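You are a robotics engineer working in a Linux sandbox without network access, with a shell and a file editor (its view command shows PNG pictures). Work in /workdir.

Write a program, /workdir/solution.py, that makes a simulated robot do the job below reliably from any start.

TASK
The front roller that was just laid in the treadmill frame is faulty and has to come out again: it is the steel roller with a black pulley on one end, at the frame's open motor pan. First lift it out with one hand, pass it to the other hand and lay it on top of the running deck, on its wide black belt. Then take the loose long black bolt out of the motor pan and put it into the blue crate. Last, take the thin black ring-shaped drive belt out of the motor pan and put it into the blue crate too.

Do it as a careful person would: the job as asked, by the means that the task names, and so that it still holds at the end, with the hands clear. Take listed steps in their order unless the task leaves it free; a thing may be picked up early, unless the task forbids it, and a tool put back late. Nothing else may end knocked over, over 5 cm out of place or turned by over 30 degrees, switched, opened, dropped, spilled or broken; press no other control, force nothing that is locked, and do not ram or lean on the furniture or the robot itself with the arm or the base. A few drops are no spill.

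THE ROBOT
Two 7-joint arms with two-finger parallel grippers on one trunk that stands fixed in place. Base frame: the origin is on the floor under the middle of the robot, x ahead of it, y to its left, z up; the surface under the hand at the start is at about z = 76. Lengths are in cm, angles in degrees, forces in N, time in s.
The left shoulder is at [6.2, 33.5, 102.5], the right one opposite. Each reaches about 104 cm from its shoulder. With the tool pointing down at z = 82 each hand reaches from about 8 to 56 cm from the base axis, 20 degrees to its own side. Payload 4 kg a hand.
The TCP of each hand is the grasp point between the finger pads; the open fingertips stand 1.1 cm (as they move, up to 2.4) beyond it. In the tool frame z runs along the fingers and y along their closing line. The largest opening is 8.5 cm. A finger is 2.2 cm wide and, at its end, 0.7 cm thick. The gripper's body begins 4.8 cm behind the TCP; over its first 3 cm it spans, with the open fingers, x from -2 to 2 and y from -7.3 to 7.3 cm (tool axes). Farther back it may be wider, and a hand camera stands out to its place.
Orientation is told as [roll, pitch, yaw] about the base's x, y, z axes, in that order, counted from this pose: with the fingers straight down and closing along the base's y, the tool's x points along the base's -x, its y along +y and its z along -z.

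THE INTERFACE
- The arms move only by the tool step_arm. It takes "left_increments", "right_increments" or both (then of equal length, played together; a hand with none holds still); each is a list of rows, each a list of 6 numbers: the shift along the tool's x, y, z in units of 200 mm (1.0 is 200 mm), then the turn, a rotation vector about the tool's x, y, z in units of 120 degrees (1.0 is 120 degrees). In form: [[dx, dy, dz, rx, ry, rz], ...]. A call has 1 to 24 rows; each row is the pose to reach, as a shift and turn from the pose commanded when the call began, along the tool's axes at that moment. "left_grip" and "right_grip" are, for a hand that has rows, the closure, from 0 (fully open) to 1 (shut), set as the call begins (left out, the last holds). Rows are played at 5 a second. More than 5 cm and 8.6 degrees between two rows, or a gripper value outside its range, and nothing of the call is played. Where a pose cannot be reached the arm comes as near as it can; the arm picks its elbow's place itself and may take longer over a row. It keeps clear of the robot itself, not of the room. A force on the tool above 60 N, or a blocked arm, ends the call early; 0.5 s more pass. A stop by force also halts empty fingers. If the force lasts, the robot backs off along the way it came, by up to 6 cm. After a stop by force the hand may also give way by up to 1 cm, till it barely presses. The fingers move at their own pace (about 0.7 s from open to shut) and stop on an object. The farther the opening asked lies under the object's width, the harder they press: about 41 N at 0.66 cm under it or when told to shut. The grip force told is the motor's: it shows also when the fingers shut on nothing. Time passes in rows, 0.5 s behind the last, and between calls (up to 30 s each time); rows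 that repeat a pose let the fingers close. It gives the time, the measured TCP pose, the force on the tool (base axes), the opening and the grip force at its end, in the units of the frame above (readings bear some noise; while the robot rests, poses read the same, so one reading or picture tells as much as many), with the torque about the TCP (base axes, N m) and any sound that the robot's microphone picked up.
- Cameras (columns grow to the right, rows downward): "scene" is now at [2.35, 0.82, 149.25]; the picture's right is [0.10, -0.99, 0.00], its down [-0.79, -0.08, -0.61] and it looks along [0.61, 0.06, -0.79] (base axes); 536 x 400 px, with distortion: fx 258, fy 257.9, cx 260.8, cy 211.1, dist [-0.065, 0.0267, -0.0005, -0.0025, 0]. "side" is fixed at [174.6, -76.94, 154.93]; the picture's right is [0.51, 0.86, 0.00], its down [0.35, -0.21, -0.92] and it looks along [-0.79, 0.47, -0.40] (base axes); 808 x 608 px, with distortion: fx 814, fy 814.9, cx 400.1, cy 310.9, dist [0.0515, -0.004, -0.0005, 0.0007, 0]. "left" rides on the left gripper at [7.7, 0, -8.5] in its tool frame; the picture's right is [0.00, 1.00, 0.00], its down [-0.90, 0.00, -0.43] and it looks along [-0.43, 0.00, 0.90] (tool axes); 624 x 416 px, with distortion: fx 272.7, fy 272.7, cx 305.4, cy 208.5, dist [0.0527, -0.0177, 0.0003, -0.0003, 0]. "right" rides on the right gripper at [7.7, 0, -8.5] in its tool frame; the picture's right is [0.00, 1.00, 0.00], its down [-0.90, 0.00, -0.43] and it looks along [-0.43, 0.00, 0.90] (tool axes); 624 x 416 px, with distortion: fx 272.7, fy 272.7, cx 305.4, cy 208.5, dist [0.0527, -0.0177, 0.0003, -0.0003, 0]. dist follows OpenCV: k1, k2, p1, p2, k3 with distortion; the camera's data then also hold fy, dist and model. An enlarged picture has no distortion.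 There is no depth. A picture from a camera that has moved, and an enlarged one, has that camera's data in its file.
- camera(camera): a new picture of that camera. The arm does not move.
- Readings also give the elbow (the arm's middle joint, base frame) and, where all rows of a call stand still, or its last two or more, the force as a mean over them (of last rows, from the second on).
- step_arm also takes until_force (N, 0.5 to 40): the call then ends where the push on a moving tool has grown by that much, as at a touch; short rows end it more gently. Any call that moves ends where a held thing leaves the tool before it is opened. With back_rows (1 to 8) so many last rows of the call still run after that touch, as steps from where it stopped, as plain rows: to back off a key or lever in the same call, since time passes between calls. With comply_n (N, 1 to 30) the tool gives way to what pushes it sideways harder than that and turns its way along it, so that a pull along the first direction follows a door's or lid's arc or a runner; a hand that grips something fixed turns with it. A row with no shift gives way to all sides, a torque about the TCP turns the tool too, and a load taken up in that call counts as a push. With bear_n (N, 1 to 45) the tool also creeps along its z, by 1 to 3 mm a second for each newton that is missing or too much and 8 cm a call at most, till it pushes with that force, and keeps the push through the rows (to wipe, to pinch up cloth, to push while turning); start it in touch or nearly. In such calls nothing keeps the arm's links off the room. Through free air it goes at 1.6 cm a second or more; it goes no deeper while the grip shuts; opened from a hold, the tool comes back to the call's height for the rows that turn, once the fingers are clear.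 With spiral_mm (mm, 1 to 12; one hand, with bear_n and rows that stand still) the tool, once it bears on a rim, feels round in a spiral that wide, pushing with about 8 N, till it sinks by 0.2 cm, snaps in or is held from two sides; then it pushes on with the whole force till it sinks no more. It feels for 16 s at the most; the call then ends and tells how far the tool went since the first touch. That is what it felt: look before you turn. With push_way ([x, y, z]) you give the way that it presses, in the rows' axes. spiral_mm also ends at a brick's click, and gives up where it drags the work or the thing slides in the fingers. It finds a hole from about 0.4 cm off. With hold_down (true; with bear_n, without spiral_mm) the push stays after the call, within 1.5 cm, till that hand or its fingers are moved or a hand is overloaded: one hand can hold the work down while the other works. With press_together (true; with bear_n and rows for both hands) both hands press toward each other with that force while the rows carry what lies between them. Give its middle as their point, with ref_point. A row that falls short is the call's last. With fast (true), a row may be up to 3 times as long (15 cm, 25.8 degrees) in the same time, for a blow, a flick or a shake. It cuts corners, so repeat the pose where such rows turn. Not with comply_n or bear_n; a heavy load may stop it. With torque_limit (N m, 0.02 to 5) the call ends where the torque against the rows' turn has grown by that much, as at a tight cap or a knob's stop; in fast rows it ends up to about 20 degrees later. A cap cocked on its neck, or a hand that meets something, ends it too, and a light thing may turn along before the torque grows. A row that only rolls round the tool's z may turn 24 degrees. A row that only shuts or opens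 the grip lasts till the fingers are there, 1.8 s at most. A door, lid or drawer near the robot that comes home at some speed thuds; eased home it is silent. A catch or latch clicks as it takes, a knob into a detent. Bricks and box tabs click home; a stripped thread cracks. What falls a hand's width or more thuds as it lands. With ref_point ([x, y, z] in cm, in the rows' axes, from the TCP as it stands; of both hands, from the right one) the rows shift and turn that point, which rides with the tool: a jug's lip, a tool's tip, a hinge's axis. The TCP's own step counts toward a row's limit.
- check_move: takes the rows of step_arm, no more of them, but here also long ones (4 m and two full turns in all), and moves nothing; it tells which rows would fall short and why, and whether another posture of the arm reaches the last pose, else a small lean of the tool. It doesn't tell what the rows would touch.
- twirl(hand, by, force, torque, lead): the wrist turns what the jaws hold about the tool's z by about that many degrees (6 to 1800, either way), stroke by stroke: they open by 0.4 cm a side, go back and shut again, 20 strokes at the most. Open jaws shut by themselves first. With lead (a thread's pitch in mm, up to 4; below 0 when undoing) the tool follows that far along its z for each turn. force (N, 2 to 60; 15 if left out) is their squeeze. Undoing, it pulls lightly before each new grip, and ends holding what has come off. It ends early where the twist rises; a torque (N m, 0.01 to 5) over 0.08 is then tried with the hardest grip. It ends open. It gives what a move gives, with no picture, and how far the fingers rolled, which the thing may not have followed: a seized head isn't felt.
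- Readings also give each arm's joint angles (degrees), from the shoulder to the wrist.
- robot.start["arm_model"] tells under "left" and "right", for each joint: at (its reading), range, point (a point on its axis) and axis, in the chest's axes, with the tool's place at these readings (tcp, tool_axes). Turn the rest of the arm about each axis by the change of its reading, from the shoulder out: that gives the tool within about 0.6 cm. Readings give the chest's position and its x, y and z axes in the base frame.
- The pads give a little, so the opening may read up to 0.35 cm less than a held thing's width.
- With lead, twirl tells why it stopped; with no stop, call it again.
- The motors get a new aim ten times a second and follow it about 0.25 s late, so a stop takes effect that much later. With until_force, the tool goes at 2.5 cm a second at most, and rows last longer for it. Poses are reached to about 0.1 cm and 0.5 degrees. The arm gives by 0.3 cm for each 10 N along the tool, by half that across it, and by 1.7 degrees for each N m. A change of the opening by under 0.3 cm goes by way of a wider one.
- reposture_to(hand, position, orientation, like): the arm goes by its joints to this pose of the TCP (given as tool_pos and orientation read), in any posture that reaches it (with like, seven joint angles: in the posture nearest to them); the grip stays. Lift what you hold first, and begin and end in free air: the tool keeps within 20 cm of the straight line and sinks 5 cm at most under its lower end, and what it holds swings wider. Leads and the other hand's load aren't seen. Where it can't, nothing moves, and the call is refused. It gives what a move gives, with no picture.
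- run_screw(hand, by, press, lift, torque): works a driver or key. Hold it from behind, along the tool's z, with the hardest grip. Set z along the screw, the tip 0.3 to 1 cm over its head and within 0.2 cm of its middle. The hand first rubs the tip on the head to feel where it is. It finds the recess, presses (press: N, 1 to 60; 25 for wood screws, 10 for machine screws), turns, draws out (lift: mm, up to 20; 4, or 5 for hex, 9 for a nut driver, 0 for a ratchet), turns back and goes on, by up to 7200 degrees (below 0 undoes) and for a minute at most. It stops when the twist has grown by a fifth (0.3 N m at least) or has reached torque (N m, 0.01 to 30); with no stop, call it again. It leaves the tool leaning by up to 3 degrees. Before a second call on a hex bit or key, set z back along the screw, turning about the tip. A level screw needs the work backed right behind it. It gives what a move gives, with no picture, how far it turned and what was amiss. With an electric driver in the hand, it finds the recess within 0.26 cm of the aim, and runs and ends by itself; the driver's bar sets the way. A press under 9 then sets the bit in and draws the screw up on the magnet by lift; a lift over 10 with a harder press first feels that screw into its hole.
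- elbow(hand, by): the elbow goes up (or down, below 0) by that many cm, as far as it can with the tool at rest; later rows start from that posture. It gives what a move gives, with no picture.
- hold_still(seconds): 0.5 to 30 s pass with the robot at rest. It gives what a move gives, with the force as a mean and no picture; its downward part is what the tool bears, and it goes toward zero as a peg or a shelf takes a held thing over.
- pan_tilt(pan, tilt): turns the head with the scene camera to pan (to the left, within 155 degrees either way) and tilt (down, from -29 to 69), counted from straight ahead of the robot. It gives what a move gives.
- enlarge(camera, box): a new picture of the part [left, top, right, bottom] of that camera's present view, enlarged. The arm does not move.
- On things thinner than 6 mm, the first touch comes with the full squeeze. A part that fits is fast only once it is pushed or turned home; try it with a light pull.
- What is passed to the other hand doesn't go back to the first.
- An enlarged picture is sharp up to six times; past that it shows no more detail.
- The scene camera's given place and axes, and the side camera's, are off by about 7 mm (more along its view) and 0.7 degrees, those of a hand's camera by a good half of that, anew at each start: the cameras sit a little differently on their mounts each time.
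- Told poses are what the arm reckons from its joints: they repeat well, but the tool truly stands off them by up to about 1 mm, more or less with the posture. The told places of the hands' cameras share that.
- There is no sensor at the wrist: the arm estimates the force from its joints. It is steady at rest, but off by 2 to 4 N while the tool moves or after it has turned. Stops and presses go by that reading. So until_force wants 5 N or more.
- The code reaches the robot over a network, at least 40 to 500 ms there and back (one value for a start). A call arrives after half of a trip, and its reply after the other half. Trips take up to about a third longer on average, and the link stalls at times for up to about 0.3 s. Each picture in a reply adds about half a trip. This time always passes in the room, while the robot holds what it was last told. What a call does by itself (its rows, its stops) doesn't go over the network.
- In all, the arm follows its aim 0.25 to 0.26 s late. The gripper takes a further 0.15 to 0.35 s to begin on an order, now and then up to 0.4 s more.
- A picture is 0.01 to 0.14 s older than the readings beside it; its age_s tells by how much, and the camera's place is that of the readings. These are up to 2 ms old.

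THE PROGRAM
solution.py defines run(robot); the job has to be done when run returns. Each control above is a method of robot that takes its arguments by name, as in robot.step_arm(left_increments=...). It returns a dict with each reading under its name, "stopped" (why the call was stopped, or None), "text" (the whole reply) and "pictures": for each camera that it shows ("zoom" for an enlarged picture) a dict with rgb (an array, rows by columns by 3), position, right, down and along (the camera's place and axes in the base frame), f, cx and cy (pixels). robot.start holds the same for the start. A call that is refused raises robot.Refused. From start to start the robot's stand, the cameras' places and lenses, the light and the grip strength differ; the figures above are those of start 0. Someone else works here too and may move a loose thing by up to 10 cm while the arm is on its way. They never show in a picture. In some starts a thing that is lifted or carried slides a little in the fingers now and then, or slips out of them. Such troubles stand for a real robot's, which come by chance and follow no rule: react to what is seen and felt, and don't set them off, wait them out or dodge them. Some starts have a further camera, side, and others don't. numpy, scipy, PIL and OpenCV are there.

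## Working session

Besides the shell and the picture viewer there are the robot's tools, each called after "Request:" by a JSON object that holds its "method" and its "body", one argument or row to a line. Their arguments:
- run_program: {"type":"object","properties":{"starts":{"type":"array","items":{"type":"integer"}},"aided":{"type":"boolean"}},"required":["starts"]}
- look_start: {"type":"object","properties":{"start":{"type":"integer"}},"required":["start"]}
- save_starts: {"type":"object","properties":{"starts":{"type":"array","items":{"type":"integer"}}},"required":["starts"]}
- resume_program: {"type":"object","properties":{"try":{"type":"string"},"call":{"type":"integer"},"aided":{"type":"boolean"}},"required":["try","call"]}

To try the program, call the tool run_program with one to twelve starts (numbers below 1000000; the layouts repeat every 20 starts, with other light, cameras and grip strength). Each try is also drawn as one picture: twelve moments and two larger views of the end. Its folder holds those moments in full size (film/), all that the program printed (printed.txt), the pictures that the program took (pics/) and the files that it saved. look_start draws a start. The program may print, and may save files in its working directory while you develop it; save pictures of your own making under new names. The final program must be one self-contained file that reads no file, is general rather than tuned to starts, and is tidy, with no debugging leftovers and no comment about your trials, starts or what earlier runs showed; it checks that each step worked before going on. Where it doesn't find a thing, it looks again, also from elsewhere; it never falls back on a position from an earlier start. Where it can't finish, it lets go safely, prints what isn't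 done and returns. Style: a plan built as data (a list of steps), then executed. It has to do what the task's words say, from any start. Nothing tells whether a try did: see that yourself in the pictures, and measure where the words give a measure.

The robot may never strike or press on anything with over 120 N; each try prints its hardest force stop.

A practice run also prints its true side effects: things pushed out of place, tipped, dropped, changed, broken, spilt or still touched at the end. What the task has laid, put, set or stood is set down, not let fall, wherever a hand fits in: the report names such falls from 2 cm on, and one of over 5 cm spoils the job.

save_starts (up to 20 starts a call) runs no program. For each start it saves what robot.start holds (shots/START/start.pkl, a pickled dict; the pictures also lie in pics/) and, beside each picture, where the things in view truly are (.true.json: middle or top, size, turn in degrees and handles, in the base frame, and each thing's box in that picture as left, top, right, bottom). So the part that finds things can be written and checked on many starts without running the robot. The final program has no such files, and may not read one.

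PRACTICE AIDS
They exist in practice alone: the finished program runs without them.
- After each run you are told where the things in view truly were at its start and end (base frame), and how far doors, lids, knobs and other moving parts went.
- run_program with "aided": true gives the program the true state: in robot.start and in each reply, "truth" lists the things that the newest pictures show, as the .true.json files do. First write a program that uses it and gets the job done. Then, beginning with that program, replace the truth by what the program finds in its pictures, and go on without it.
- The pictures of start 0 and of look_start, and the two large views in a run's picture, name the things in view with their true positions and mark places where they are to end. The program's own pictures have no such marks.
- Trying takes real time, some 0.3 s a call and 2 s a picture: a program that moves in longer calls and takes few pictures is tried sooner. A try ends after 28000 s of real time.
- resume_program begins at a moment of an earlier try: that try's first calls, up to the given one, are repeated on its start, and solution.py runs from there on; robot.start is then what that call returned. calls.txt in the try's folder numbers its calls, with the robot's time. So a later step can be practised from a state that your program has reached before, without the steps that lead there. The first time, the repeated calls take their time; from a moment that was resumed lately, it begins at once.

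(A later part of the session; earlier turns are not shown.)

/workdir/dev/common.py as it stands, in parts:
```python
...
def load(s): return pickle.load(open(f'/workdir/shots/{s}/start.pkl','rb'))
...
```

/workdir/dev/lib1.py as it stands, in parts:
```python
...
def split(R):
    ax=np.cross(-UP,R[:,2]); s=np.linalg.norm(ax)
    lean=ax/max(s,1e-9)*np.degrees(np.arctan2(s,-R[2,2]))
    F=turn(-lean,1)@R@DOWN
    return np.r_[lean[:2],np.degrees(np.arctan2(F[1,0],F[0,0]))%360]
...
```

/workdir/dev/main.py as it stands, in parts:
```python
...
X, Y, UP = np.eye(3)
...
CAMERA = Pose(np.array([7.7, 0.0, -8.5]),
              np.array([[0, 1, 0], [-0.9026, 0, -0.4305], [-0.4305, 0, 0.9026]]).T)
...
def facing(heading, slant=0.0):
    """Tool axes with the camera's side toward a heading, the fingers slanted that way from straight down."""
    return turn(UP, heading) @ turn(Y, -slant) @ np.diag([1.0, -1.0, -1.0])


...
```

View /workdir/dev/z.png

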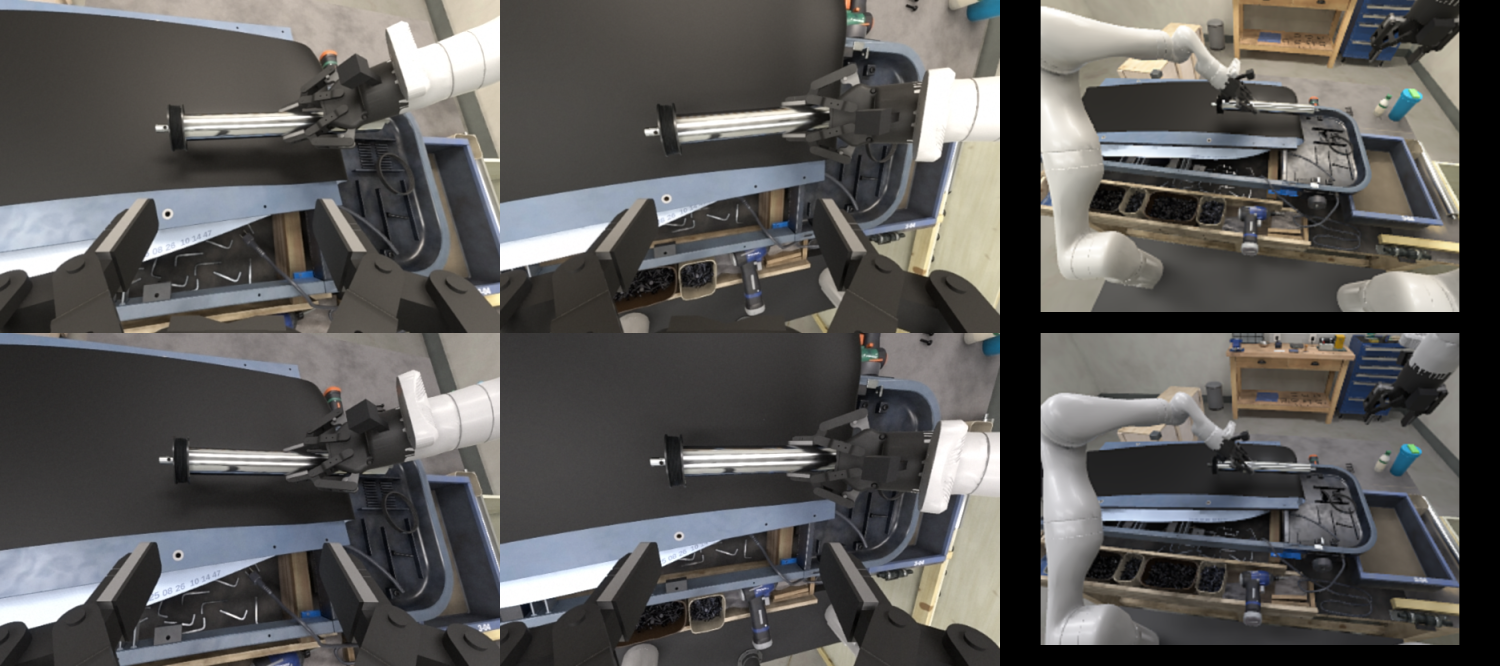

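Request:
{"method": "run_program", "body": {
  "starts": [210,211,212,213,214,215,216,217,218,219]
}}

```text
start 210: the program ran to its end; ended at 302 s after 121 calls; force stops 0; side effects: none; picture: runs/023_start210/film.png
truly, at the start (base frame, cm): front roller middle [63.4, -12.7, 90.9], turned -92.0 degrees; running deck middle [73.3, 45.0, 91.2], turned -85.0 degrees; roller bolt middle [53.5, -20.0, 87.3], turned 0.0 degrees; blue parts crate middle [54.8, -37.2, 80.9], turned -90.0 degrees; drive belt middle [63.3, -21.0, 88.5], turned -90.0 degrees; motor pan screw middle [45.6, -14.8, 88.0], turned -90.0 degrees; motor pan screw middle [45.4, -9.5, 88.0], turned -90.0 degrees; near transport wheel middle [38.3, -10.5, 85.3], turned to 0.0 degrees (shut 0.0, open 360.0); red mains switch middle [55.9, -29.8, 88.7], turned to -12.0 degrees (shut -12.0, open 12.0); loose motor cable middle [52.7, -9.3, 87.7]; mains cord middle [33.5, -12.3, 80.5]; battery pack middle [21.8, 10.9, 85.8], turned -87.0 degrees; blue cordless driver direction switch middle [31.0, 10.1, 82.6], slid to 0.4 (shut -0.4, open 0.4); blue cordless driver trigger middle [29.5, 8.5, 82.8], slid to -0.0 (shut 0.0, open 0.7); blue cordless driver middle [28.9, 10.3, 83.0], turned -87.0 degrees; blue cordless driver bit middle [34.4, 3.7, 80.8], turned to -0.0 degrees (shut 0.0, open 360.0)
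truly, at the end (base frame, cm): front roller middle [68.3, 36.6, 95.2], turned 7.0 degrees; running deck middle [73.3, 45.0, 91.2], turned -85.0 degrees; roller bolt middle [46.9, -42.8, 76.9], turned 3.0 degrees; blue parts crate middle [54.8, -37.2, 80.9], turned -90.0 degrees; drive belt middle [64.8, -42.7, 76.8], turned -73.0 degrees; red mains switch middle [55.9, -29.8, 88.7], turned to -12.0 degrees (shut -12.0, open 12.0); treadmill base frame middle [62.2, 33.5, 87.9], turned -90.0 degrees; motor pan screw middle [45.6, -14.8, 88.0], turned -90.0 degrees; running belt middle [70.0, 45.1, 91.1], its own corners [[49.1, 93.4, 91.6], [61.1, -5.3, 89.5], [92.8, -2.9, 89.4], [81.0, 97.5, 91.8]], 100% lying open; loose motor cable middle [52.7, -9.3, 87.7]; motor pan screw middle [45.4, -9.5, 88.0], turned -90.0 degrees
truly, parts that move: near transport wheel turns from 0 (shut) to 360 (open) degrees: 0 at the start, 0 to 0 on the way, 0 at the end; red mains switch turns from -12 (shut) to 12 (open) degrees: -12 at the start, -12 to -12 on the way, -12 at the end; blue cordless driver direction switch slides from -4 (shut) to 4 (open) mm: 4 at the start, 4 to 4 on the way, 4 at the end; blue cordless driver trigger slides from 0 (shut) to 7 (open) mm: -0 at the start, -0 to -0 on the way, -0 at the end; blue cordless driver bit turns from 0 (shut) to 360 (open) degrees: -0 at the start, -0 to -0 on the way, -0 at the end; far transport wheel turns from 0 (shut) to 360 (open) degrees: 0 at the start, 0 to 0 on the way, 0 at the end; green cordless driver bit turns from 0 (shut) to 360 (open) degrees: -0 at the start, -0 to -0 on the way, -0 at the end; green cordless driver direction switch slides from -4 (shut) to 4 (open) mm: 4 at the start, 4 to 4 on the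 way, 4 at the end
Done: the roller lies on the running belt; the bolt and the drive belt are in the crate.

start 211: the program ran to its end; ended at 280 s after 119 calls; force stops 0; side effects: none; picture: runs/023_start211/film.png
truly, at the start (base frame, cm): front roller middle [63.4, -27.7, 90.9], turned -92.0 degrees; running deck middle [73.3, 30.0, 91.2], turned -85.0 degrees; roller bolt middle [53.5, -35.1, 87.3], turned 0.0 degrees; blue parts crate middle [54.8, -52.2, 80.9], turned -90.0 degrees; drive belt middle [63.3, -36.0, 88.5], turned -90.0 degrees; treadmill base frame middle [62.2, 18.5, 87.9], turned -90.0 degrees; motor pan screw middle [45.6, -29.8, 88.0], turned -90.0 degrees; motor pan screw middle [45.4, -24.5, 88.0], turned -90.0 degrees; red mains switch middle [55.9, -44.9, 88.7], turned to -12.0 degrees (shut -12.0, open 12.0); near transport wheel middle [38.3, -25.5, 85.3], turned to 0.0 degrees (shut 0.0, open 360.0); loose motor cable middle [52.7, -24.4, 87.7]; treadmill plug middle [49.0, -2.1, 79.4], turned -145.0 degrees; black hex key middle [53.2, -1.2, 76.2], turned 28.0 degrees; black hex key middle [53.3, 7.6, 76.2], turned -96.0 degrees; black hex key middle [49.7, 4.9, 76.2], turned -112.0 degrees; black hex key middle [54.3, 10.6, 76.2], turned 82.0 degrees
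truly, at the end (base frame, cm): front roller middle [68.1, 25.9, 95.2], turned 2.0 degrees; running deck middle [73.3, 30.0, 91.2], turned -85.0 degrees; roller bolt middle [47.3, -58.2, 76.9], turned 1.0 degrees; blue parts crate middle [54.8, -52.2, 80.9], turned -90.0 degrees; drive belt middle [59.1, -58.1, 76.8], turned -72.0 degrees; motor pan screw middle [45.6, -29.8, 88.0], turned -90.0 degrees; loose motor cable middle [52.7, -24.4, 87.7]; motor pan screw middle [45.4, -24.5, 88.0], turned -90.0 degrees; running belt middle [70.0, 30.1, 91.1], its own corners [[49.1, 78.4, 91.6], [61.1, -20.3, 89.5], [92.9, -17.8, 89.5], [81.1, 82.5, 91.8]], 100% lying open; red mains switch middle [55.9, -44.9, 88.7], turned to -12.0 degrees (shut -12.0, open 12.0); treadmill base frame middle [62.2, 18.5, 87.9], turned -90.0 degrees; near transport wheel middle [38.3, -25.5, 85.3], turned to -0.0 degrees (shut 0.0, open 360.0)
truly, parts that move: red mains switch turns from -12 (shut) to 12 (open) degrees: -12 at the start, -12 to -12 on the way, -12 at the end; near transport wheel turns from 0 (shut) to 360 (open) degrees: 0 at the start, 0 to 0 on the way, -0 at the end; blue cordless driver bit turns from 0 (shut) to 360 (open) degrees: -0 at the start, -0 to -0 on the way, -0 at the end; far transport wheel turns from 0 (shut) to 360 (open) degrees: 0 at the start, 0 to 0 on the way, -0 at the end; green cordless driver bit turns from 0 (shut) to 360 (open) degrees: -0 at the start, -0 to -0 on the way, -0 at the end
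Done: the roller lies on the running belt; the bolt and the drive belt are in the crate.

start 212: the program ran to its end; ended at 267 s after 118 calls; force stops 0; side effects: none; picture: runs/023_start212/film.png
truly, at the start (base frame, cm): front roller middle [58.4, -27.7, 90.9], turned -92.0 degrees; running deck middle [68.3, 30.0, 91.2], turned -85.0 degrees; roller bolt middle [48.5, -35.1, 87.3], turned 0.0 degrees; blue parts crate middle [49.8, -52.2, 80.9], turned -90.0 degrees; drive belt middle [58.3, -36.0, 88.5], turned -90.0 degrees; treadmill base frame middle [57.2, 18.5, 87.9], turned -90.0 degrees; red mains switch middle [50.9, -44.9, 88.7], turned to -12.0 degrees (shut -12.0, open 12.0); motor pan screw middle [40.6, -29.8, 88.0], turned -90.0 degrees; treadmill plug middle [44.0, -2.1, 79.4], turned -145.0 degrees; black hex key middle [48.3, 7.6, 76.2], turned -96.0 degrees; running belt middle [65.0, 30.0, 91.1], its own corners [[44.1, 78.4, 91.6], [56.1, -20.3, 89.2], [87.9, -17.9, 89.2], [76.1, 82.5, 91.8]], 100% lying open; black hex key middle [48.2, -1.2, 76.2], turned 28.0 degrees; black hex key middle [49.3, 10.6, 76.2], turned 82.0 degrees; motor pan screw middle [40.4, -24.5, 88.0], turned -90.0 degrees; black hex key middle [44.7, 4.9, 76.2], turned -112.0 degrees; black hex key middle [45.2, 12.1, 76.2], turned 81.0 degrees
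truly, at the end (base frame, cm): front roller middle [68.2, 25.8, 95.2], turned 2.0 degrees; running deck middle [68.3, 30.0, 91.2], turned -85.0 degrees; roller bolt middle [42.0, -58.1, 76.9], turned 2.0 degrees; blue parts crate middle [49.8, -52.2, 80.9], turned -90.0 degrees; drive belt middle [54.0, -58.1, 76.8], turned -76.0 degrees; running belt middle [65.0, 30.2, 91.1], its own corners [[44.1, 78.4, 91.6], [56.1, -20.3, 89.8], [87.9, -17.8, 89.8], [76.1, 82.5, 91.8]], 100% lying open; loose motor cable middle [47.7, -24.4, 87.7]; motor pan screw middle [40.6, -29.8, 88.0], turned -90.0 degrees; motor pan screw middle [40.4, -24.5, 88.0], turned -90.0 degrees; red mains switch middle [50.9, -44.9, 88.7], turned to -12.0 degrees (shut -12.0, open 12.0); treadmill base frame middle [57.2, 18.5, 87.9], turned -90.0 degrees; motor pan screw middle [74.4, -29.8, 88.0], turned -90.0 degrees; motor pan screw middle [74.6, -24.5, 88.0], turned -90.0 degrees
truly, parts that move: red mains switch turns from -12 (shut) to 12 (open) degrees: -12 at the start, -12 to -12 on the way, -12 at the end; near transport wheel turns from 0 (shut) to 360 (open) degrees: 0 at the start, 0 to 0 on the way, -0 at the end; far transport wheel turns from 0 (shut) to 360 (open) degrees: 0 at the start, 0 to 0 on the way, -0 at the end; green cordless driver direction switch slides from -4 (shut) to 4 (open) mm: 4 at the start, 4 to 4 on the way, 4 at the end; blue cordless driver bit turns from 0 (shut) to 360 (open) degrees: -0 at the start, -0 to -0 on the way, -0 at the end
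Done: the roller lies on the running belt; the bolt and the drive belt are in the crate.

start 213: the program ran to its end; ended at 273 s after 119 calls; force stops 0; side effects: none; picture: runs/023_start213/film.png
truly, at the start (base frame, cm): front roller middle [63.4, -27.7, 90.9], turned -92.0 degrees; running deck middle [73.3, 30.0, 91.2], turned -85.0 degrees; roller bolt middle [53.5, -35.1, 87.3], turned 0.0 degrees; blue parts crate middle [54.8, -52.2, 80.9], turned -90.0 degrees; drive belt middle [63.3, -36.0, 88.5], turned -90.0 degrees; treadmill base frame middle [62.2, 18.5, 87.9], turned -90.0 degrees; motor pan screw middle [45.6, -29.8, 88.0], turned -90.0 degrees; motor pan screw middle [45.4, -24.5, 88.0], turned -90.0 degrees; near transport wheel middle [38.3, -25.5, 85.3], turned to 0.0 degrees (shut 0.0, open 360.0); red mains switch middle [55.9, -44.9, 88.7], turned to -12.0 degrees (shut -12.0, open 12.0); loose motor cable middle [52.7, -24.4, 87.7]; treadmill plug middle [49.0, -2.1, 79.4], turned -145.0 degrees; black hex key middle [53.3, 7.6, 76.2], turned -96.0 degrees; black hex key middle [54.3, 10.6, 76.2], turned 82.0 degrees; black hex key middle [49.7, 4.9, 76.2], turned -112.0 degrees; black hex key middle [50.2, 12.1, 76.2], turned 81.0 degrees
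truly, at the end (base frame, cm): front roller middle [69.3, 25.9, 95.2], turned 3.0 degrees; running deck middle [73.3, 30.0, 91.2], turned -85.0 degrees; roller bolt middle [46.7, -58.1, 76.9], turned -2.0 degrees; blue parts crate middle [54.8, -52.2, 80.9], turned -90.0 degrees; drive belt middle [64.6, -57.9, 76.8], turned -75.0 degrees; motor pan screw middle [45.6, -29.8, 88.0], turned -90.0 degrees; loose motor cable middle [52.7, -24.4, 87.7]; motor pan screw middle [45.4, -24.5, 88.0], turned -90.0 degrees; running belt middle [70.0, 30.1, 91.1], its own corners [[49.1, 78.4, 91.6], [61.1, -20.3, 89.4], [92.9, -17.9, 89.4], [81.1, 82.5, 91.8]], 100% lying open; red mains switch middle [55.9, -44.9, 88.7], turned to -12.0 degrees (shut -12.0, open 12.0); treadmill base frame middle [62.2, 18.5, 87.9], turned -90.0 degrees; near transport wheel middle [38.3, -25.5, 85.3], turned to -0.0 degrees (shut 0.0, open 360.0)
truly, parts that move: near transport wheel turns from 0 (shut) to 360 (open) degrees: 0 at the start, 0 to 0 on the way, -0 at the end; red mains switch turns from -12 (shut) to 12 (open) degrees: -12 at the start, -12 to -12 on the way, -12 at the end; blue cordless driver bit turns from 0 (shut) to 360 (open) degrees: -0 at the start, -0 to -0 on the way, -0 at the end; far transport wheel turns from 0 (shut) to 360 (open) degrees: 0 at the start, 0 to 0 on the way, -0 at the end; green cordless driver bit turns from 0 (shut) to 360 (open) degrees: -0 at the start, -0 to -0 on the way, -0 at the end; green cordless driver direction switch slides from -4 (shut) to 4 (open) mm: 4 at the start, 4 to 4 on the way, 4 at the end
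Done: the roller lies on the running belt; the bolt and the drive belt are in the crate.

start 214: the program ran to its end; ended at 297 s after 119 calls; force stops 0; side effects: none; picture: runs/023_start214/film.png
truly, at the start (base frame, cm): front roller middle [58.4, -27.7, 90.9], turned -92.0 degrees; running deck middle [68.3, 30.0, 91.2], turned -85.0 degrees; roller bolt middle [48.5, -35.1, 87.3], turned 0.0 degrees; blue parts crate middle [49.8, -52.2, 80.9], turned -90.0 degrees; drive belt middle [58.3, -36.0, 88.5], turned -90.0 degrees; motor pan screw middle [40.6, -29.8, 88.0], turned -90.0 degrees; red mains switch middle [50.9, -44.9, 88.7], turned to -12.0 degrees (shut -12.0, open 12.0); treadmill base frame middle [57.2, 18.5, 87.9], turned -90.0 degrees; motor pan screw middle [40.4, -24.5, 88.0], turned -90.0 degrees; loose motor cable middle [47.7, -24.4, 87.7]; near transport wheel middle [33.3, -25.5, 85.3], turned to 0.0 degrees (shut 0.0, open 360.0); treadmill plug middle [44.0, -2.1, 79.4], turned -145.0 degrees; blue cordless driver direction switch middle [26.0, -4.9, 82.6], slid to 0.4 (shut -0.4, open 0.4); blue cordless driver middle [23.9, -4.7, 83.0], turned -87.0 degrees; blue cordless driver bit middle [29.4, -11.3, 80.8], turned to -0.0 degrees (shut 0.0, open 360.0); blue cordless driver trigger middle [24.5, -6.5, 82.8], slid to -0.0 (shut 0.0, open 0.7)
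truly, at the end (base frame, cm): front roller middle [68.9, 26.1, 95.2], turned 2.0 degrees; running deck middle [68.3, 30.0, 91.2], turned -85.0 degrees; roller bolt middle [41.7, -57.9, 76.9], turned -1.0 degrees; blue parts crate middle [49.8, -52.2, 80.9], turned -90.0 degrees; drive belt middle [52.8, -58.1, 76.8], turned -72.0 degrees; running belt middle [65.0, 30.1, 91.1], its own corners [[44.1, 78.4, 91.6], [56.1, -20.3, 89.4], [87.9, -17.9, 89.4], [76.1, 82.5, 91.8]], 100% lying open; loose motor cable middle [47.7, -24.4, 87.7]; motor pan screw middle [40.6, -29.8, 88.0], turned -90.0 degrees; motor pan screw middle [40.4, -24.5, 88.0], turned -90.0 degrees; red mains switch middle [50.9, -44.9, 88.7], turned to -12.0 degrees (shut -12.0, open 12.0); treadmill base frame middle [57.2, 18.5, 87.9], turned -90.0 degrees; motor pan screw middle [74.4, -29.8, 88.0], turned -90.0 degrees; motor pan screw middle [74.6, -24.5, 88.0], turned -90.0 degrees
truly, parts that move: red mains switch turns from -12 (shut) to 12 (open) degrees: -12 at the start, -12 to -12 on the way, -12 at the end; near transport wheel turns from 0 (shut) to 360 (open) degrees: 0 at the start, 0 to 0 on the way, 0 at the end; blue cordless driver direction switch slides from -4 (shut) to 4 (open) mm: 4 at the start, 4 to 4 on the way, 4 at the end; blue cordless driver bit turns from 0 (shut) to 360 (open) degrees: -0 at the start, -0 to -0 on the way, -0 at the end; blue cordless driver trigger slides from 0 (shut) to 7 (open) mm: -0 at the start, -0 to -0 on the way, -0 at the end; far transport wheel turns from 0 (shut) to 360 (open) degrees: 0 at the start, 0 to 0 on the way, 0 at the end; green cordless driver bit turns from 0 (shut) to 360 (open) degrees: -0 at the start, -0 to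 -0 on the way, -0 at the end; green cordless driver direction switch slides from -4 (shut) to 4 (open) mm: 4 at the start, 4 to 4 on the way, 4 at the end
Done: the roller lies on the running belt; the bolt and the drive belt are in the crate.

start 215: the program ran to its end; ended at 284 s after 119 calls; force stops 0; side effects: none; picture: runs/023_start215/film.png
truly, at the start (base frame, cm): front roller middle [63.4, -27.7, 90.9], turned -92.0 degrees; running deck middle [73.3, 30.0, 91.2], turned -85.0 degrees; roller bolt middle [53.5, -35.1, 87.3], turned 0.0 degrees; blue parts crate middle [54.8, -52.2, 80.9], turned -90.0 degrees; drive belt middle [63.3, -36.0, 88.5], turned -90.0 degrees; motor pan screw middle [45.6, -29.8, 88.0], turned -90.0 degrees; motor pan screw middle [45.4, -24.5, 88.0], turned -90.0 degrees; near transport wheel middle [38.3, -25.5, 85.3], turned to 0.0 degrees (shut 0.0, open 360.0); treadmill base frame middle [62.2, 18.5, 87.9], turned -90.0 degrees; loose motor cable middle [52.7, -24.4, 87.7]; blue cordless driver direction switch middle [31.0, -4.9, 82.6], slid to 0.4 (shut -0.4, open 0.4); blue cordless driver middle [28.9, -4.7, 83.0], turned -87.0 degrees; treadmill plug middle [49.0, -2.1, 79.4], turned -145.0 degrees; blue cordless driver trigger middle [29.5, -6.5, 82.8], slid to -0.0 (shut 0.0, open 0.7); mains cord middle [33.5, -27.3, 80.5]; blue cordless driver bit middle [34.4, -11.3, 80.8], turned to -0.0 degrees (shut 0.0, open 360.0)
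truly, at the end (base frame, cm): front roller middle [69.5, 25.7, 95.2], turned 4.0 degrees; running deck middle [73.3, 30.0, 91.2], turned -85.0 degrees; roller bolt middle [46.8, -58.0, 76.9], turned 2.0 degrees; blue parts crate middle [54.8, -52.2, 80.9], turned -90.0 degrees; drive belt middle [57.7, -58.3, 76.8], turned -72.0 degrees; motor pan screw middle [45.6, -29.8, 88.0], turned -90.0 degrees; loose motor cable middle [52.7, -24.4, 87.7]; motor pan screw middle [45.4, -24.5, 88.0], turned -90.0 degrees; running belt middle [70.0, 30.1, 91.1], its own corners [[49.1, 78.4, 91.6], [61.1, -20.3, 89.5], [92.9, -17.9, 89.6], [81.1, 82.5, 91.8]], 100% lying open; red mains switch middle [55.9, -44.9, 88.7], turned to -12.0 degrees (shut -12.0, open 12.0); treadmill base frame middle [62.2, 18.5, 87.9], turned -90.0 degrees; near transport wheel middle [38.3, -25.5, 85.3], turned to -0.0 degrees (shut 0.0, open 360.0)
truly, parts that move: near transport wheel turns from 0 (shut) to 360 (open) degrees: 0 at the start, 0 to 0 on the way, -0 at the end; blue cordless driver direction switch slides from -4 (shut) to 4 (open) mm: 4 at the start, 4 to 4 on the way, 4 at the end; blue cordless driver trigger slides from 0 (shut) to 7 (open) mm: -0 at the start, -0 to -0 on the way, -0 at the end; blue cordless driver bit turns from 0 (shut) to 360 (open) degrees: -0 at the start, -0 to -0 on the way, -0 at the end; red mains switch turns from -12 (shut) to 12 (open) degrees: -12 at the start, -12 to -12 on the way, -12 at the end; far transport wheel turns from 0 (shut) to 360 (open) degrees: 0 at the start, 0 to 0 on the way, -0 at the end; green cordless driver direction switch slides from -4 (shut) to 4 (open) mm: 4 at the start, 4 to 4 on the way, 4 at the end
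Done: the roller lies on the running belt; the bolt and the drive belt are in the crate.

start 216: the program ran to its end; ended at 258 s after 119 calls; force stops 0; side effects: none; picture: runs/023_start216/film.png
truly, at the start (base frame, cm): front roller middle [58.4, -27.7, 90.9], turned -92.0 degrees; running deck middle [68.3, 30.0, 91.2], turned -85.0 degrees; roller bolt middle [48.5, -35.1, 87.3], turned 0.0 degrees; blue parts crate middle [49.8, -52.2, 80.9], turned -90.0 degrees; drive belt middle [58.3, -36.0, 88.5], turned -90.0 degrees; treadmill base frame middle [57.2, 18.5, 87.9], turned -90.0 degrees; red mains switch middle [50.9, -44.9, 88.7], turned to -12.0 degrees (shut -12.0, open 12.0); motor pan screw middle [40.6, -29.8, 88.0], turned -90.0 degrees; motor pan screw middle [40.4, -24.5, 88.0], turned -90.0 degrees; loose motor cable middle [47.7, -24.4, 87.7]; near transport wheel middle [33.3, -25.5, 85.3], turned to 0.0 degrees (shut 0.0, open 360.0); treadmill plug middle [44.0, -2.1, 79.4], turned -145.0 degrees; running belt middle [65.0, 30.0, 91.1], its own corners [[44.1, 78.4, 91.6], [56.1, -20.3, 89.2], [87.9, -17.9, 89.2], [76.1, 82.5, 91.8]], 100% lying open; black hex key middle [48.2, -1.2, 76.2], turned 28.0 degrees; black hex key middle [48.3, 7.6, 76.2], turned -96.0 degrees; black hex key middle [49.3, 10.6, 76.2], turned 82.0 degrees
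truly, at the end (base frame, cm): front roller middle [68.4, 26.2, 95.2], turned 1.0 degrees; running deck middle [68.3, 30.0, 91.2], turned -85.0 degrees; roller bolt middle [41.8, -58.0, 76.9], turned -1.0 degrees; blue parts crate middle [49.8, -52.2, 80.9], turned -90.0 degrees; drive belt middle [60.8, -58.2, 76.8], turned -76.0 degrees; running belt middle [65.0, 30.1, 91.1], its own corners [[44.1, 78.4, 91.6], [56.1, -20.3, 89.4], [87.9, -17.9, 89.4], [76.1, 82.5, 91.8]], 100% lying open; loose motor cable middle [47.7, -24.4, 87.7]; motor pan screw middle [40.6, -29.8, 88.0], turned -90.0 degrees; motor pan screw middle [40.4, -24.5, 88.0], turned -90.0 degrees; treadmill base frame middle [57.2, 18.5, 87.9], turned -90.0 degrees; motor pan screw middle [74.4, -29.8, 88.0], turned -90.0 degrees; motor pan screw middle [74.6, -24.5, 88.0], turned -90.0 degrees
truly, parts that move: red mains switch turns from -12 (shut) to 12 (open) degrees: -12 at the start, -12 to -12 on the way, -12 at the end; near transport wheel turns from 0 (shut) to 360 (open) degrees: 0 at the start, 0 to 0 on the way, -0 at the end; far transport wheel turns from 0 (shut) to 360 (open) degrees: 0 at the start, 0 to 0 on the way, -0 at the end; green cordless driver bit turns from 0 (shut) to 360 (open) degrees: -0 at the start, -0 to -0 on the way, -0 at the end; blue cordless driver bit turns from 0 (shut) to 360 (open) degrees: -0 at the start, -0 to -0 on the way, -0 at the end; green cordless driver direction switch slides from -4 (shut) to 4 (open) mm: 4 at the start, 4 to 4 on the way, 4 at the end
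Done: the roller lies on the running belt; the bolt and the drive belt are in the crate.

start 217: the program ran to its end; ended at 296 s after 118 calls; force stops 0; side effects: none; picture: runs/023_start217/film.png
truly, at the start (base frame, cm): front roller middle [63.4, -27.7, 90.9], turned -92.0 degrees; running deck middle [73.3, 30.0, 91.2], turned -85.0 degrees; roller bolt middle [53.5, -35.0, 87.3], turned 0.0 degrees; blue parts crate middle [54.8, -52.2, 80.9], turned -90.0 degrees; drive belt middle [63.3, -36.0, 88.5], turned -90.0 degrees; motor pan screw middle [45.6, -29.8, 88.0], turned -90.0 degrees; motor pan screw middle [45.4, -24.5, 88.0], turned -90.0 degrees; loose motor cable middle [52.7, -24.3, 87.7]; near transport wheel middle [38.3, -25.5, 85.3], turned to 0.0 degrees (shut 0.0, open 360.0); red mains switch middle [55.9, -44.8, 88.7], turned to -12.0 degrees (shut -12.0, open 12.0); mains cord middle [33.5, -27.3, 80.5]; treadmill base frame middle [62.2, 18.5, 87.9], turned -90.0 degrees; blue cordless driver direction switch middle [31.0, -4.9, 82.6], slid to 0.4 (shut -0.4, open 0.4); treadmill plug middle [49.0, -2.1, 79.4], turned -145.0 degrees; blue cordless driver middle [28.9, -4.7, 83.0], turned -87.0 degrees; grey rag middle [32.8, -16.2, 79.0], its own corners [[29.0, -11.0, 79.0], [29.7, -21.2, 79.3], [36.6, -20.9, 78.6], [36.3, -11.4, 78.7]], 83% lying open
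truly, at the end (base frame, cm): front roller middle [69.1, 25.1, 95.2], turned 4.0 degrees; running deck middle [73.3, 30.0, 91.2], turned -85.0 degrees; roller bolt middle [47.1, -58.2, 76.9], turned 2.0 degrees; blue parts crate middle [54.8, -52.2, 80.9], turned -90.0 degrees; drive belt middle [59.0, -58.5, 76.8], turned -72.0 degrees; motor pan screw middle [45.6, -29.8, 88.0], turned -90.0 degrees; loose motor cable middle [52.7, -24.4, 87.7]; motor pan screw middle [45.4, -24.5, 88.0], turned -90.0 degrees; running belt middle [70.0, 30.1, 91.1], its own corners [[49.1, 78.4, 91.6], [61.1, -20.3, 89.4], [92.9, -17.8, 89.4], [81.0, 82.5, 91.8]], 100% lying open; red mains switch middle [55.9, -44.8, 88.7], turned to -12.0 degrees (shut -12.0, open 12.0); treadmill base frame middle [62.2, 18.5, 87.9], turned -90.0 degrees; near transport wheel middle [38.3, -25.5, 85.3], turned to 0.0 degrees (shut 0.0, open 360.0)
truly, parts that move: near transport wheel turns from 0 (shut) to 360 (open) degrees: 0 at the start, 0 to 0 on the way, 0 at the end; red mains switch turns from -12 (shut) to 12 (open) degrees: -12 at the start, -12 to -12 on the way, -12 at the end; blue cordless driver direction switch slides from -4 (shut) to 4 (open) mm: 4 at the start, 4 to 4 on the way, 4 at the end; blue cordless driver bit turns from 0 (shut) to 360 (open) degrees: -0 at the start, -0 to -0 on the way, -0 at the end; far transport wheel turns from 0 (shut) to 360 (open) degrees: 0 at the start, 0 to 0 on the way, 0 at the end; green cordless driver direction switch slides from -4 (shut) to 4 (open) mm: 4 at the start, 4 to 4 on the way, 4 at the end
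Done: the roller lies on the running belt; the bolt and the drive belt are in the crate.

start 218: the program ran to its end; ended at 261 s after 121 calls; force stops 0; side effects: none; picture: runs/023_start218/film.png
truly, at the start (base frame, cm): front roller middle [63.4, -12.7, 90.9], turned -92.0 degrees; running deck middle [73.3, 45.0, 91.2], turned -85.0 degrees; roller bolt middle [53.5, -20.1, 87.3], turned 0.0 degrees; blue parts crate middle [54.8, -37.2, 80.9], turned -90.0 degrees; drive belt middle [63.3, -21.0, 88.5], turned -90.0 degrees; motor pan screw middle [45.6, -14.8, 88.0], turned -90.0 degrees; motor pan screw middle [45.4, -9.5, 88.0], turned -90.0 degrees; near transport wheel middle [38.3, -10.5, 85.3], turned to 0.0 degrees (shut 0.0, open 360.0); red mains switch middle [55.9, -29.9, 88.7], turned to -12.0 degrees (shut -12.0, open 12.0); loose motor cable middle [52.7, -9.4, 87.7]; mains cord middle [33.5, -12.3, 80.5]; battery pack middle [21.8, 10.9, 85.8], turned -87.0 degrees; blue cordless driver direction switch middle [31.0, 10.1, 82.6], slid to 0.4 (shut -0.4, open 0.4); blue cordless driver trigger middle [29.5, 8.5, 82.8], slid to -0.0 (shut 0.0, open 0.7); blue cordless driver middle [28.9, 10.3, 83.0], turned -87.0 degrees; blue cordless driver bit middle [34.4, 3.7, 80.8], turned to -0.0 degrees (shut 0.0, open 360.0)
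truly, at the end (base frame, cm): front roller middle [69.1, 32.0, 95.2], turned 6.0 degrees; running deck middle [73.3, 45.0, 91.2], turned -85.0 degrees; roller bolt middle [47.1, -43.0, 76.9], turned -3.0 degrees; blue parts crate middle [54.8, -37.2, 80.9], turned -90.0 degrees; drive belt middle [59.1, -43.1, 76.8], turned -72.0 degrees; red mains switch middle [55.9, -29.9, 88.7], turned to -12.0 degrees (shut -12.0, open 12.0); treadmill base frame middle [62.2, 33.5, 87.9], turned -90.0 degrees; motor pan screw middle [45.6, -14.8, 88.0], turned -90.0 degrees; running belt middle [70.0, 45.1, 91.1], its own corners [[49.1, 93.4, 91.6], [61.1, -5.3, 89.5], [92.9, -2.9, 89.5], [81.1, 97.5, 91.8]], 100% lying open; loose motor cable middle [52.7, -9.4, 87.7]; motor pan screw middle [45.4, -9.5, 88.0], turned -90.0 degrees
truly, parts that move: near transport wheel turns from 0 (shut) to 360 (open) degrees: 0 at the start, 0 to 0 on the way, -0 at the end; red mains switch turns from -12 (shut) to 12 (open) degrees: -12 at the start, -12 to -12 on the way, -12 at the end; blue cordless driver direction switch slides from -4 (shut) to 4 (open) mm: 4 at the start, 4 to 4 on the way, 4 at the end; blue cordless driver trigger slides from 0 (shut) to 7 (open) mm: -0 at the start, -0 to -0 on the way, -0 at the end; blue cordless driver bit turns from 0 (shut) to 360 (open) degrees: -0 at the start, -0 to -0 on the way, -0 at the end; far transport wheel turns from 0 (shut) to 360 (open) degrees: 0 at the start, 0 to 0 on the way, -0 at the end; green cordless driver bit turns from 0 (shut) to 360 (open) degrees: -0 at the start, -0 to -0 on the way, -0 at the end; green cordless driver direction switch slides from -4 (shut) to 4 (open) mm: 4 at the start, 4 to 4 on the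 way, 4 at the end
Done: the roller lies on the running belt; the bolt and the drive belt are in the crate.

start 219: the program ran to its end; ended at 272 s after 118 calls; force stops 0; side effects: none; picture: runs/023_start219/film.png
truly, at the start (base frame, cm): front roller middle [58.4, -27.7, 90.9], turned -92.0 degrees; running deck middle [68.3, 30.0, 91.2], turned -85.0 degrees; roller bolt middle [48.5, -35.0, 87.3], turned 0.0 degrees; blue parts crate middle [49.8, -52.2, 80.9], turned -90.0 degrees; drive belt middle [58.3, -36.0, 88.5], turned -90.0 degrees; treadmill base frame middle [57.2, 18.5, 87.9], turned -90.0 degrees; red mains switch middle [50.9, -44.8, 88.7], turned to -12.0 degrees (shut -12.0, open 12.0); motor pan screw middle [40.6, -29.8, 88.0], turned -90.0 degrees; treadmill plug middle [44.0, -2.1, 79.4], turned -145.0 degrees; black hex key middle [48.2, -1.1, 76.2], turned 28.0 degrees; black hex key middle [48.3, 7.6, 76.2], turned -96.0 degrees; black hex key middle [49.3, 10.6, 76.2], turned 82.0 degrees; motor pan screw middle [40.4, -24.5, 88.0], turned -90.0 degrees; running belt middle [65.0, 30.1, 91.1], its own corners [[44.1, 78.4, 91.6], [56.1, -20.3, 89.2], [87.9, -17.9, 89.2], [76.0, 82.5, 91.8]], 100% lying open; black hex key middle [44.7, 5.0, 76.2], turned -112.0 degrees; loose motor cable middle [47.7, -24.3, 87.7]
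truly, at the end (base frame, cm): front roller middle [68.8, 25.9, 95.2], turned 2.0 degrees; running deck middle [68.3, 30.0, 91.2], turned -85.0 degrees; roller bolt middle [42.2, -58.4, 76.9], turned 1.0 degrees; blue parts crate middle [49.8, -52.2, 80.9], turned -90.0 degrees; drive belt middle [54.3, -58.4, 76.8], turned -72.0 degrees; running belt middle [65.0, 30.2, 91.1], its own corners [[44.1, 78.4, 91.6], [56.1, -20.3, 89.7], [87.9, -17.8, 89.7], [76.0, 82.5, 91.8]], 100% lying open; loose motor cable middle [47.7, -24.3, 87.7]; motor pan screw middle [40.6, -29.8, 88.0], turned -90.0 degrees; motor pan screw middle [40.4, -24.5, 88.0], turned -90.0 degrees; treadmill base frame middle [57.2, 18.5, 87.9], turned -90.0 degrees; motor pan screw middle [74.4, -29.8, 88.0], turned -90.0 degrees; motor pan screw middle [74.6, -24.5, 88.0], turned -90.0 degrees
truly, parts that move: red mains switch turns from -12 (shut) to 12 (open) degrees: -12 at the start, -12 to -12 on the way, -12 at the end; near transport wheel turns from 0 (shut) to 360 (open) degrees: 0 at the start, 0 to 0 on the way, -0 at the end; far transport wheel turns from 0 (shut) to 360 (open) degrees: 0 at the start, 0 to 0 on the way, -0 at the end; green cordless driver bit turns from 0 (shut) to 360 (open) degrees: -0 at the start, -0 to -0 on the way, -0 at the end; blue cordless driver bit turns from 0 (shut) to 360 (open) degrees: -0 at the start, -0 to -0 on the way, -0 at the end; green cordless driver direction switch slides from -4 (shut) to 4 (open) mm: 4 at the start, 4 to 4 on the way, 4 at the end
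Done: the roller lies on the running belt; the bolt and the drive belt are in the crate.
```

```bash
cd /workdir/dev && python3 - <<'EOF'
from main import *
import glob,json
true={200:(68.6,30.8),201:(70.6,25.6),202:(69.2,26.3),203:(67.7,30.8),204:(70.3,25.7),205:(68.8,24.9),206:(68.8,25.0),207:(69.4,26.0),208:(69.7,26.0),209:(70.5,25.1),210:(68.3,36.6),211:(68.1,25.9),212:(68.2,25.8),213:(69.3,25.9),214:(68.9,26.1),215:(69.5,25.7),216:(68.4,26.2),217:(69.1,25.1),218:(69.1,32.0),219:(68.8,25.9)}
d_cam=(facing(0,15)@CAMERA.axes).T@-UP
for s,t in true.items():
    r=glob.glob(f'../runs/02[23]_start{s}')[0]
    A=np.zeros((3,3));b=np.zeros(3)
    for f in sorted(glob.glob(r+'/pics/*_left.json'))[-3:]:
        j=json.load(open(f)); d=np.array([j['right'],j['down'],j['along']]).T@d_cam; d/=np.linalg.norm(d)
        M=np.eye(3)-np.outer(d,d); A+=M; b+=M@j['position']
    p=np.linalg.solve(A,b); print(s,'aimed',p[:2].round(1),'true-aimed',(np.array(t)-p[:2]).round(1),len(open(r+'/printed.txt').read().strip().split('\n')),'line printed')
EOF
cd /workdir; cmp solution.py dev/main.py && cmp solution.py runs/023_start219/solution.py && echo final file is the one tried
```

```text
200 aimed [68.7 31.5] true-aimed [-0.1 -0.7] 1 line printed
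201 aimed [70.7 25.9] true-aimed [-0.1 -0.3] 1 line printed
202 aimed [69.3 26.4] true-aimed [-0.1 -0.1] 1 line printed
203 aimed [68.2 31.4] true-aimed [-0.5 -0.6] 1 line printed
204 aimed [70.4 25.7] true-aimed [-0.1  0. ] 1 line printed
205 aimed [69.4 25.1] true-aimed [-0.6 -0.2] 1 line printed
206 aimed [69.1 25.4] true-aimed [-0.3 -0.4] 1 line printed
207 aimed [69.6 26.3] true-aimed [-0.2 -0.3] 1 line printed
208 aimed [70.  26.4] true-aimed [-0.3 -0.4] 1 line printed
209 aimed [71.  25.3] true-aimed [-0.5 -0.2] 1 line printed
210 aimed [68.5 36.7] true-aimed [-0.2 -0.1] 1 line printed
211 aimed [68.6 26.2] true-aimed [-0.5 -0.3] 1 line printed
212 aimed [68.6 26.1] true-aimed [-0.4 -0.3] 1 line printed
213 aimed [69.5 26. ] true-aimed [-0.2 -0.1] 1 line printed
214 aimed [69.3 26.4] true-aimed [-0.4 -0.3] 1 line printed
215 aimed [69.9 25.9] true-aimed [-0.4 -0.2] 1 line printed
216 aimed [68.6 26.3] true-aimed [-0.2 -0.1] 1 line printed
217 aimed [69.5 25.5] true-aimed [-0.4 -0.4] 1 line printed
218 aimed [69.  31.9] true-aimed [0.1 0.1] 1 line printed
219 aimed [69.3 26.2] true-aimed [-0.5 -0.3] 1 line printed
final file is the one tried
```

View /workdir/runs/023_start218/film.png

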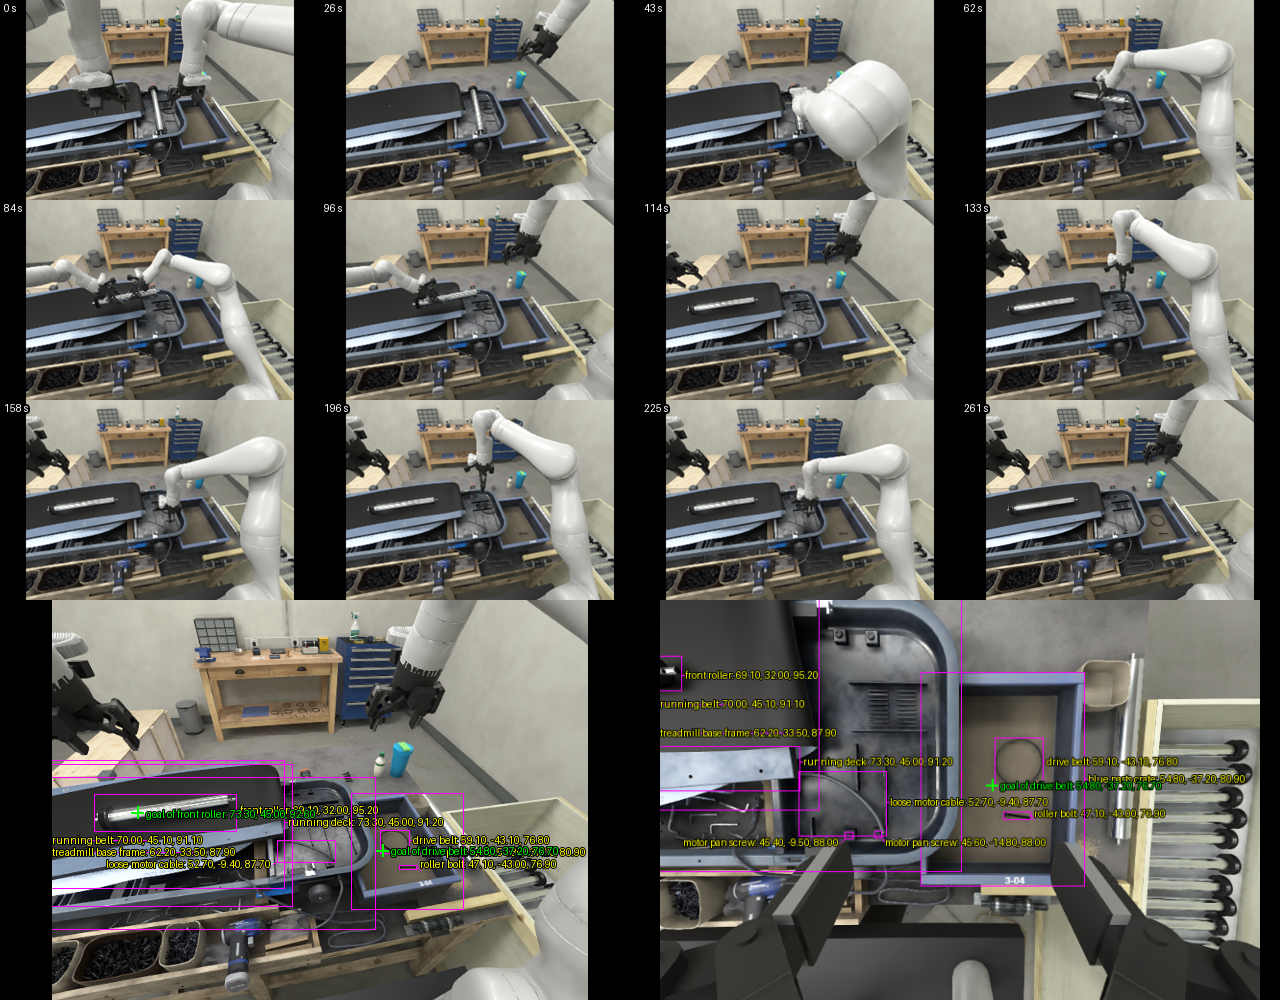

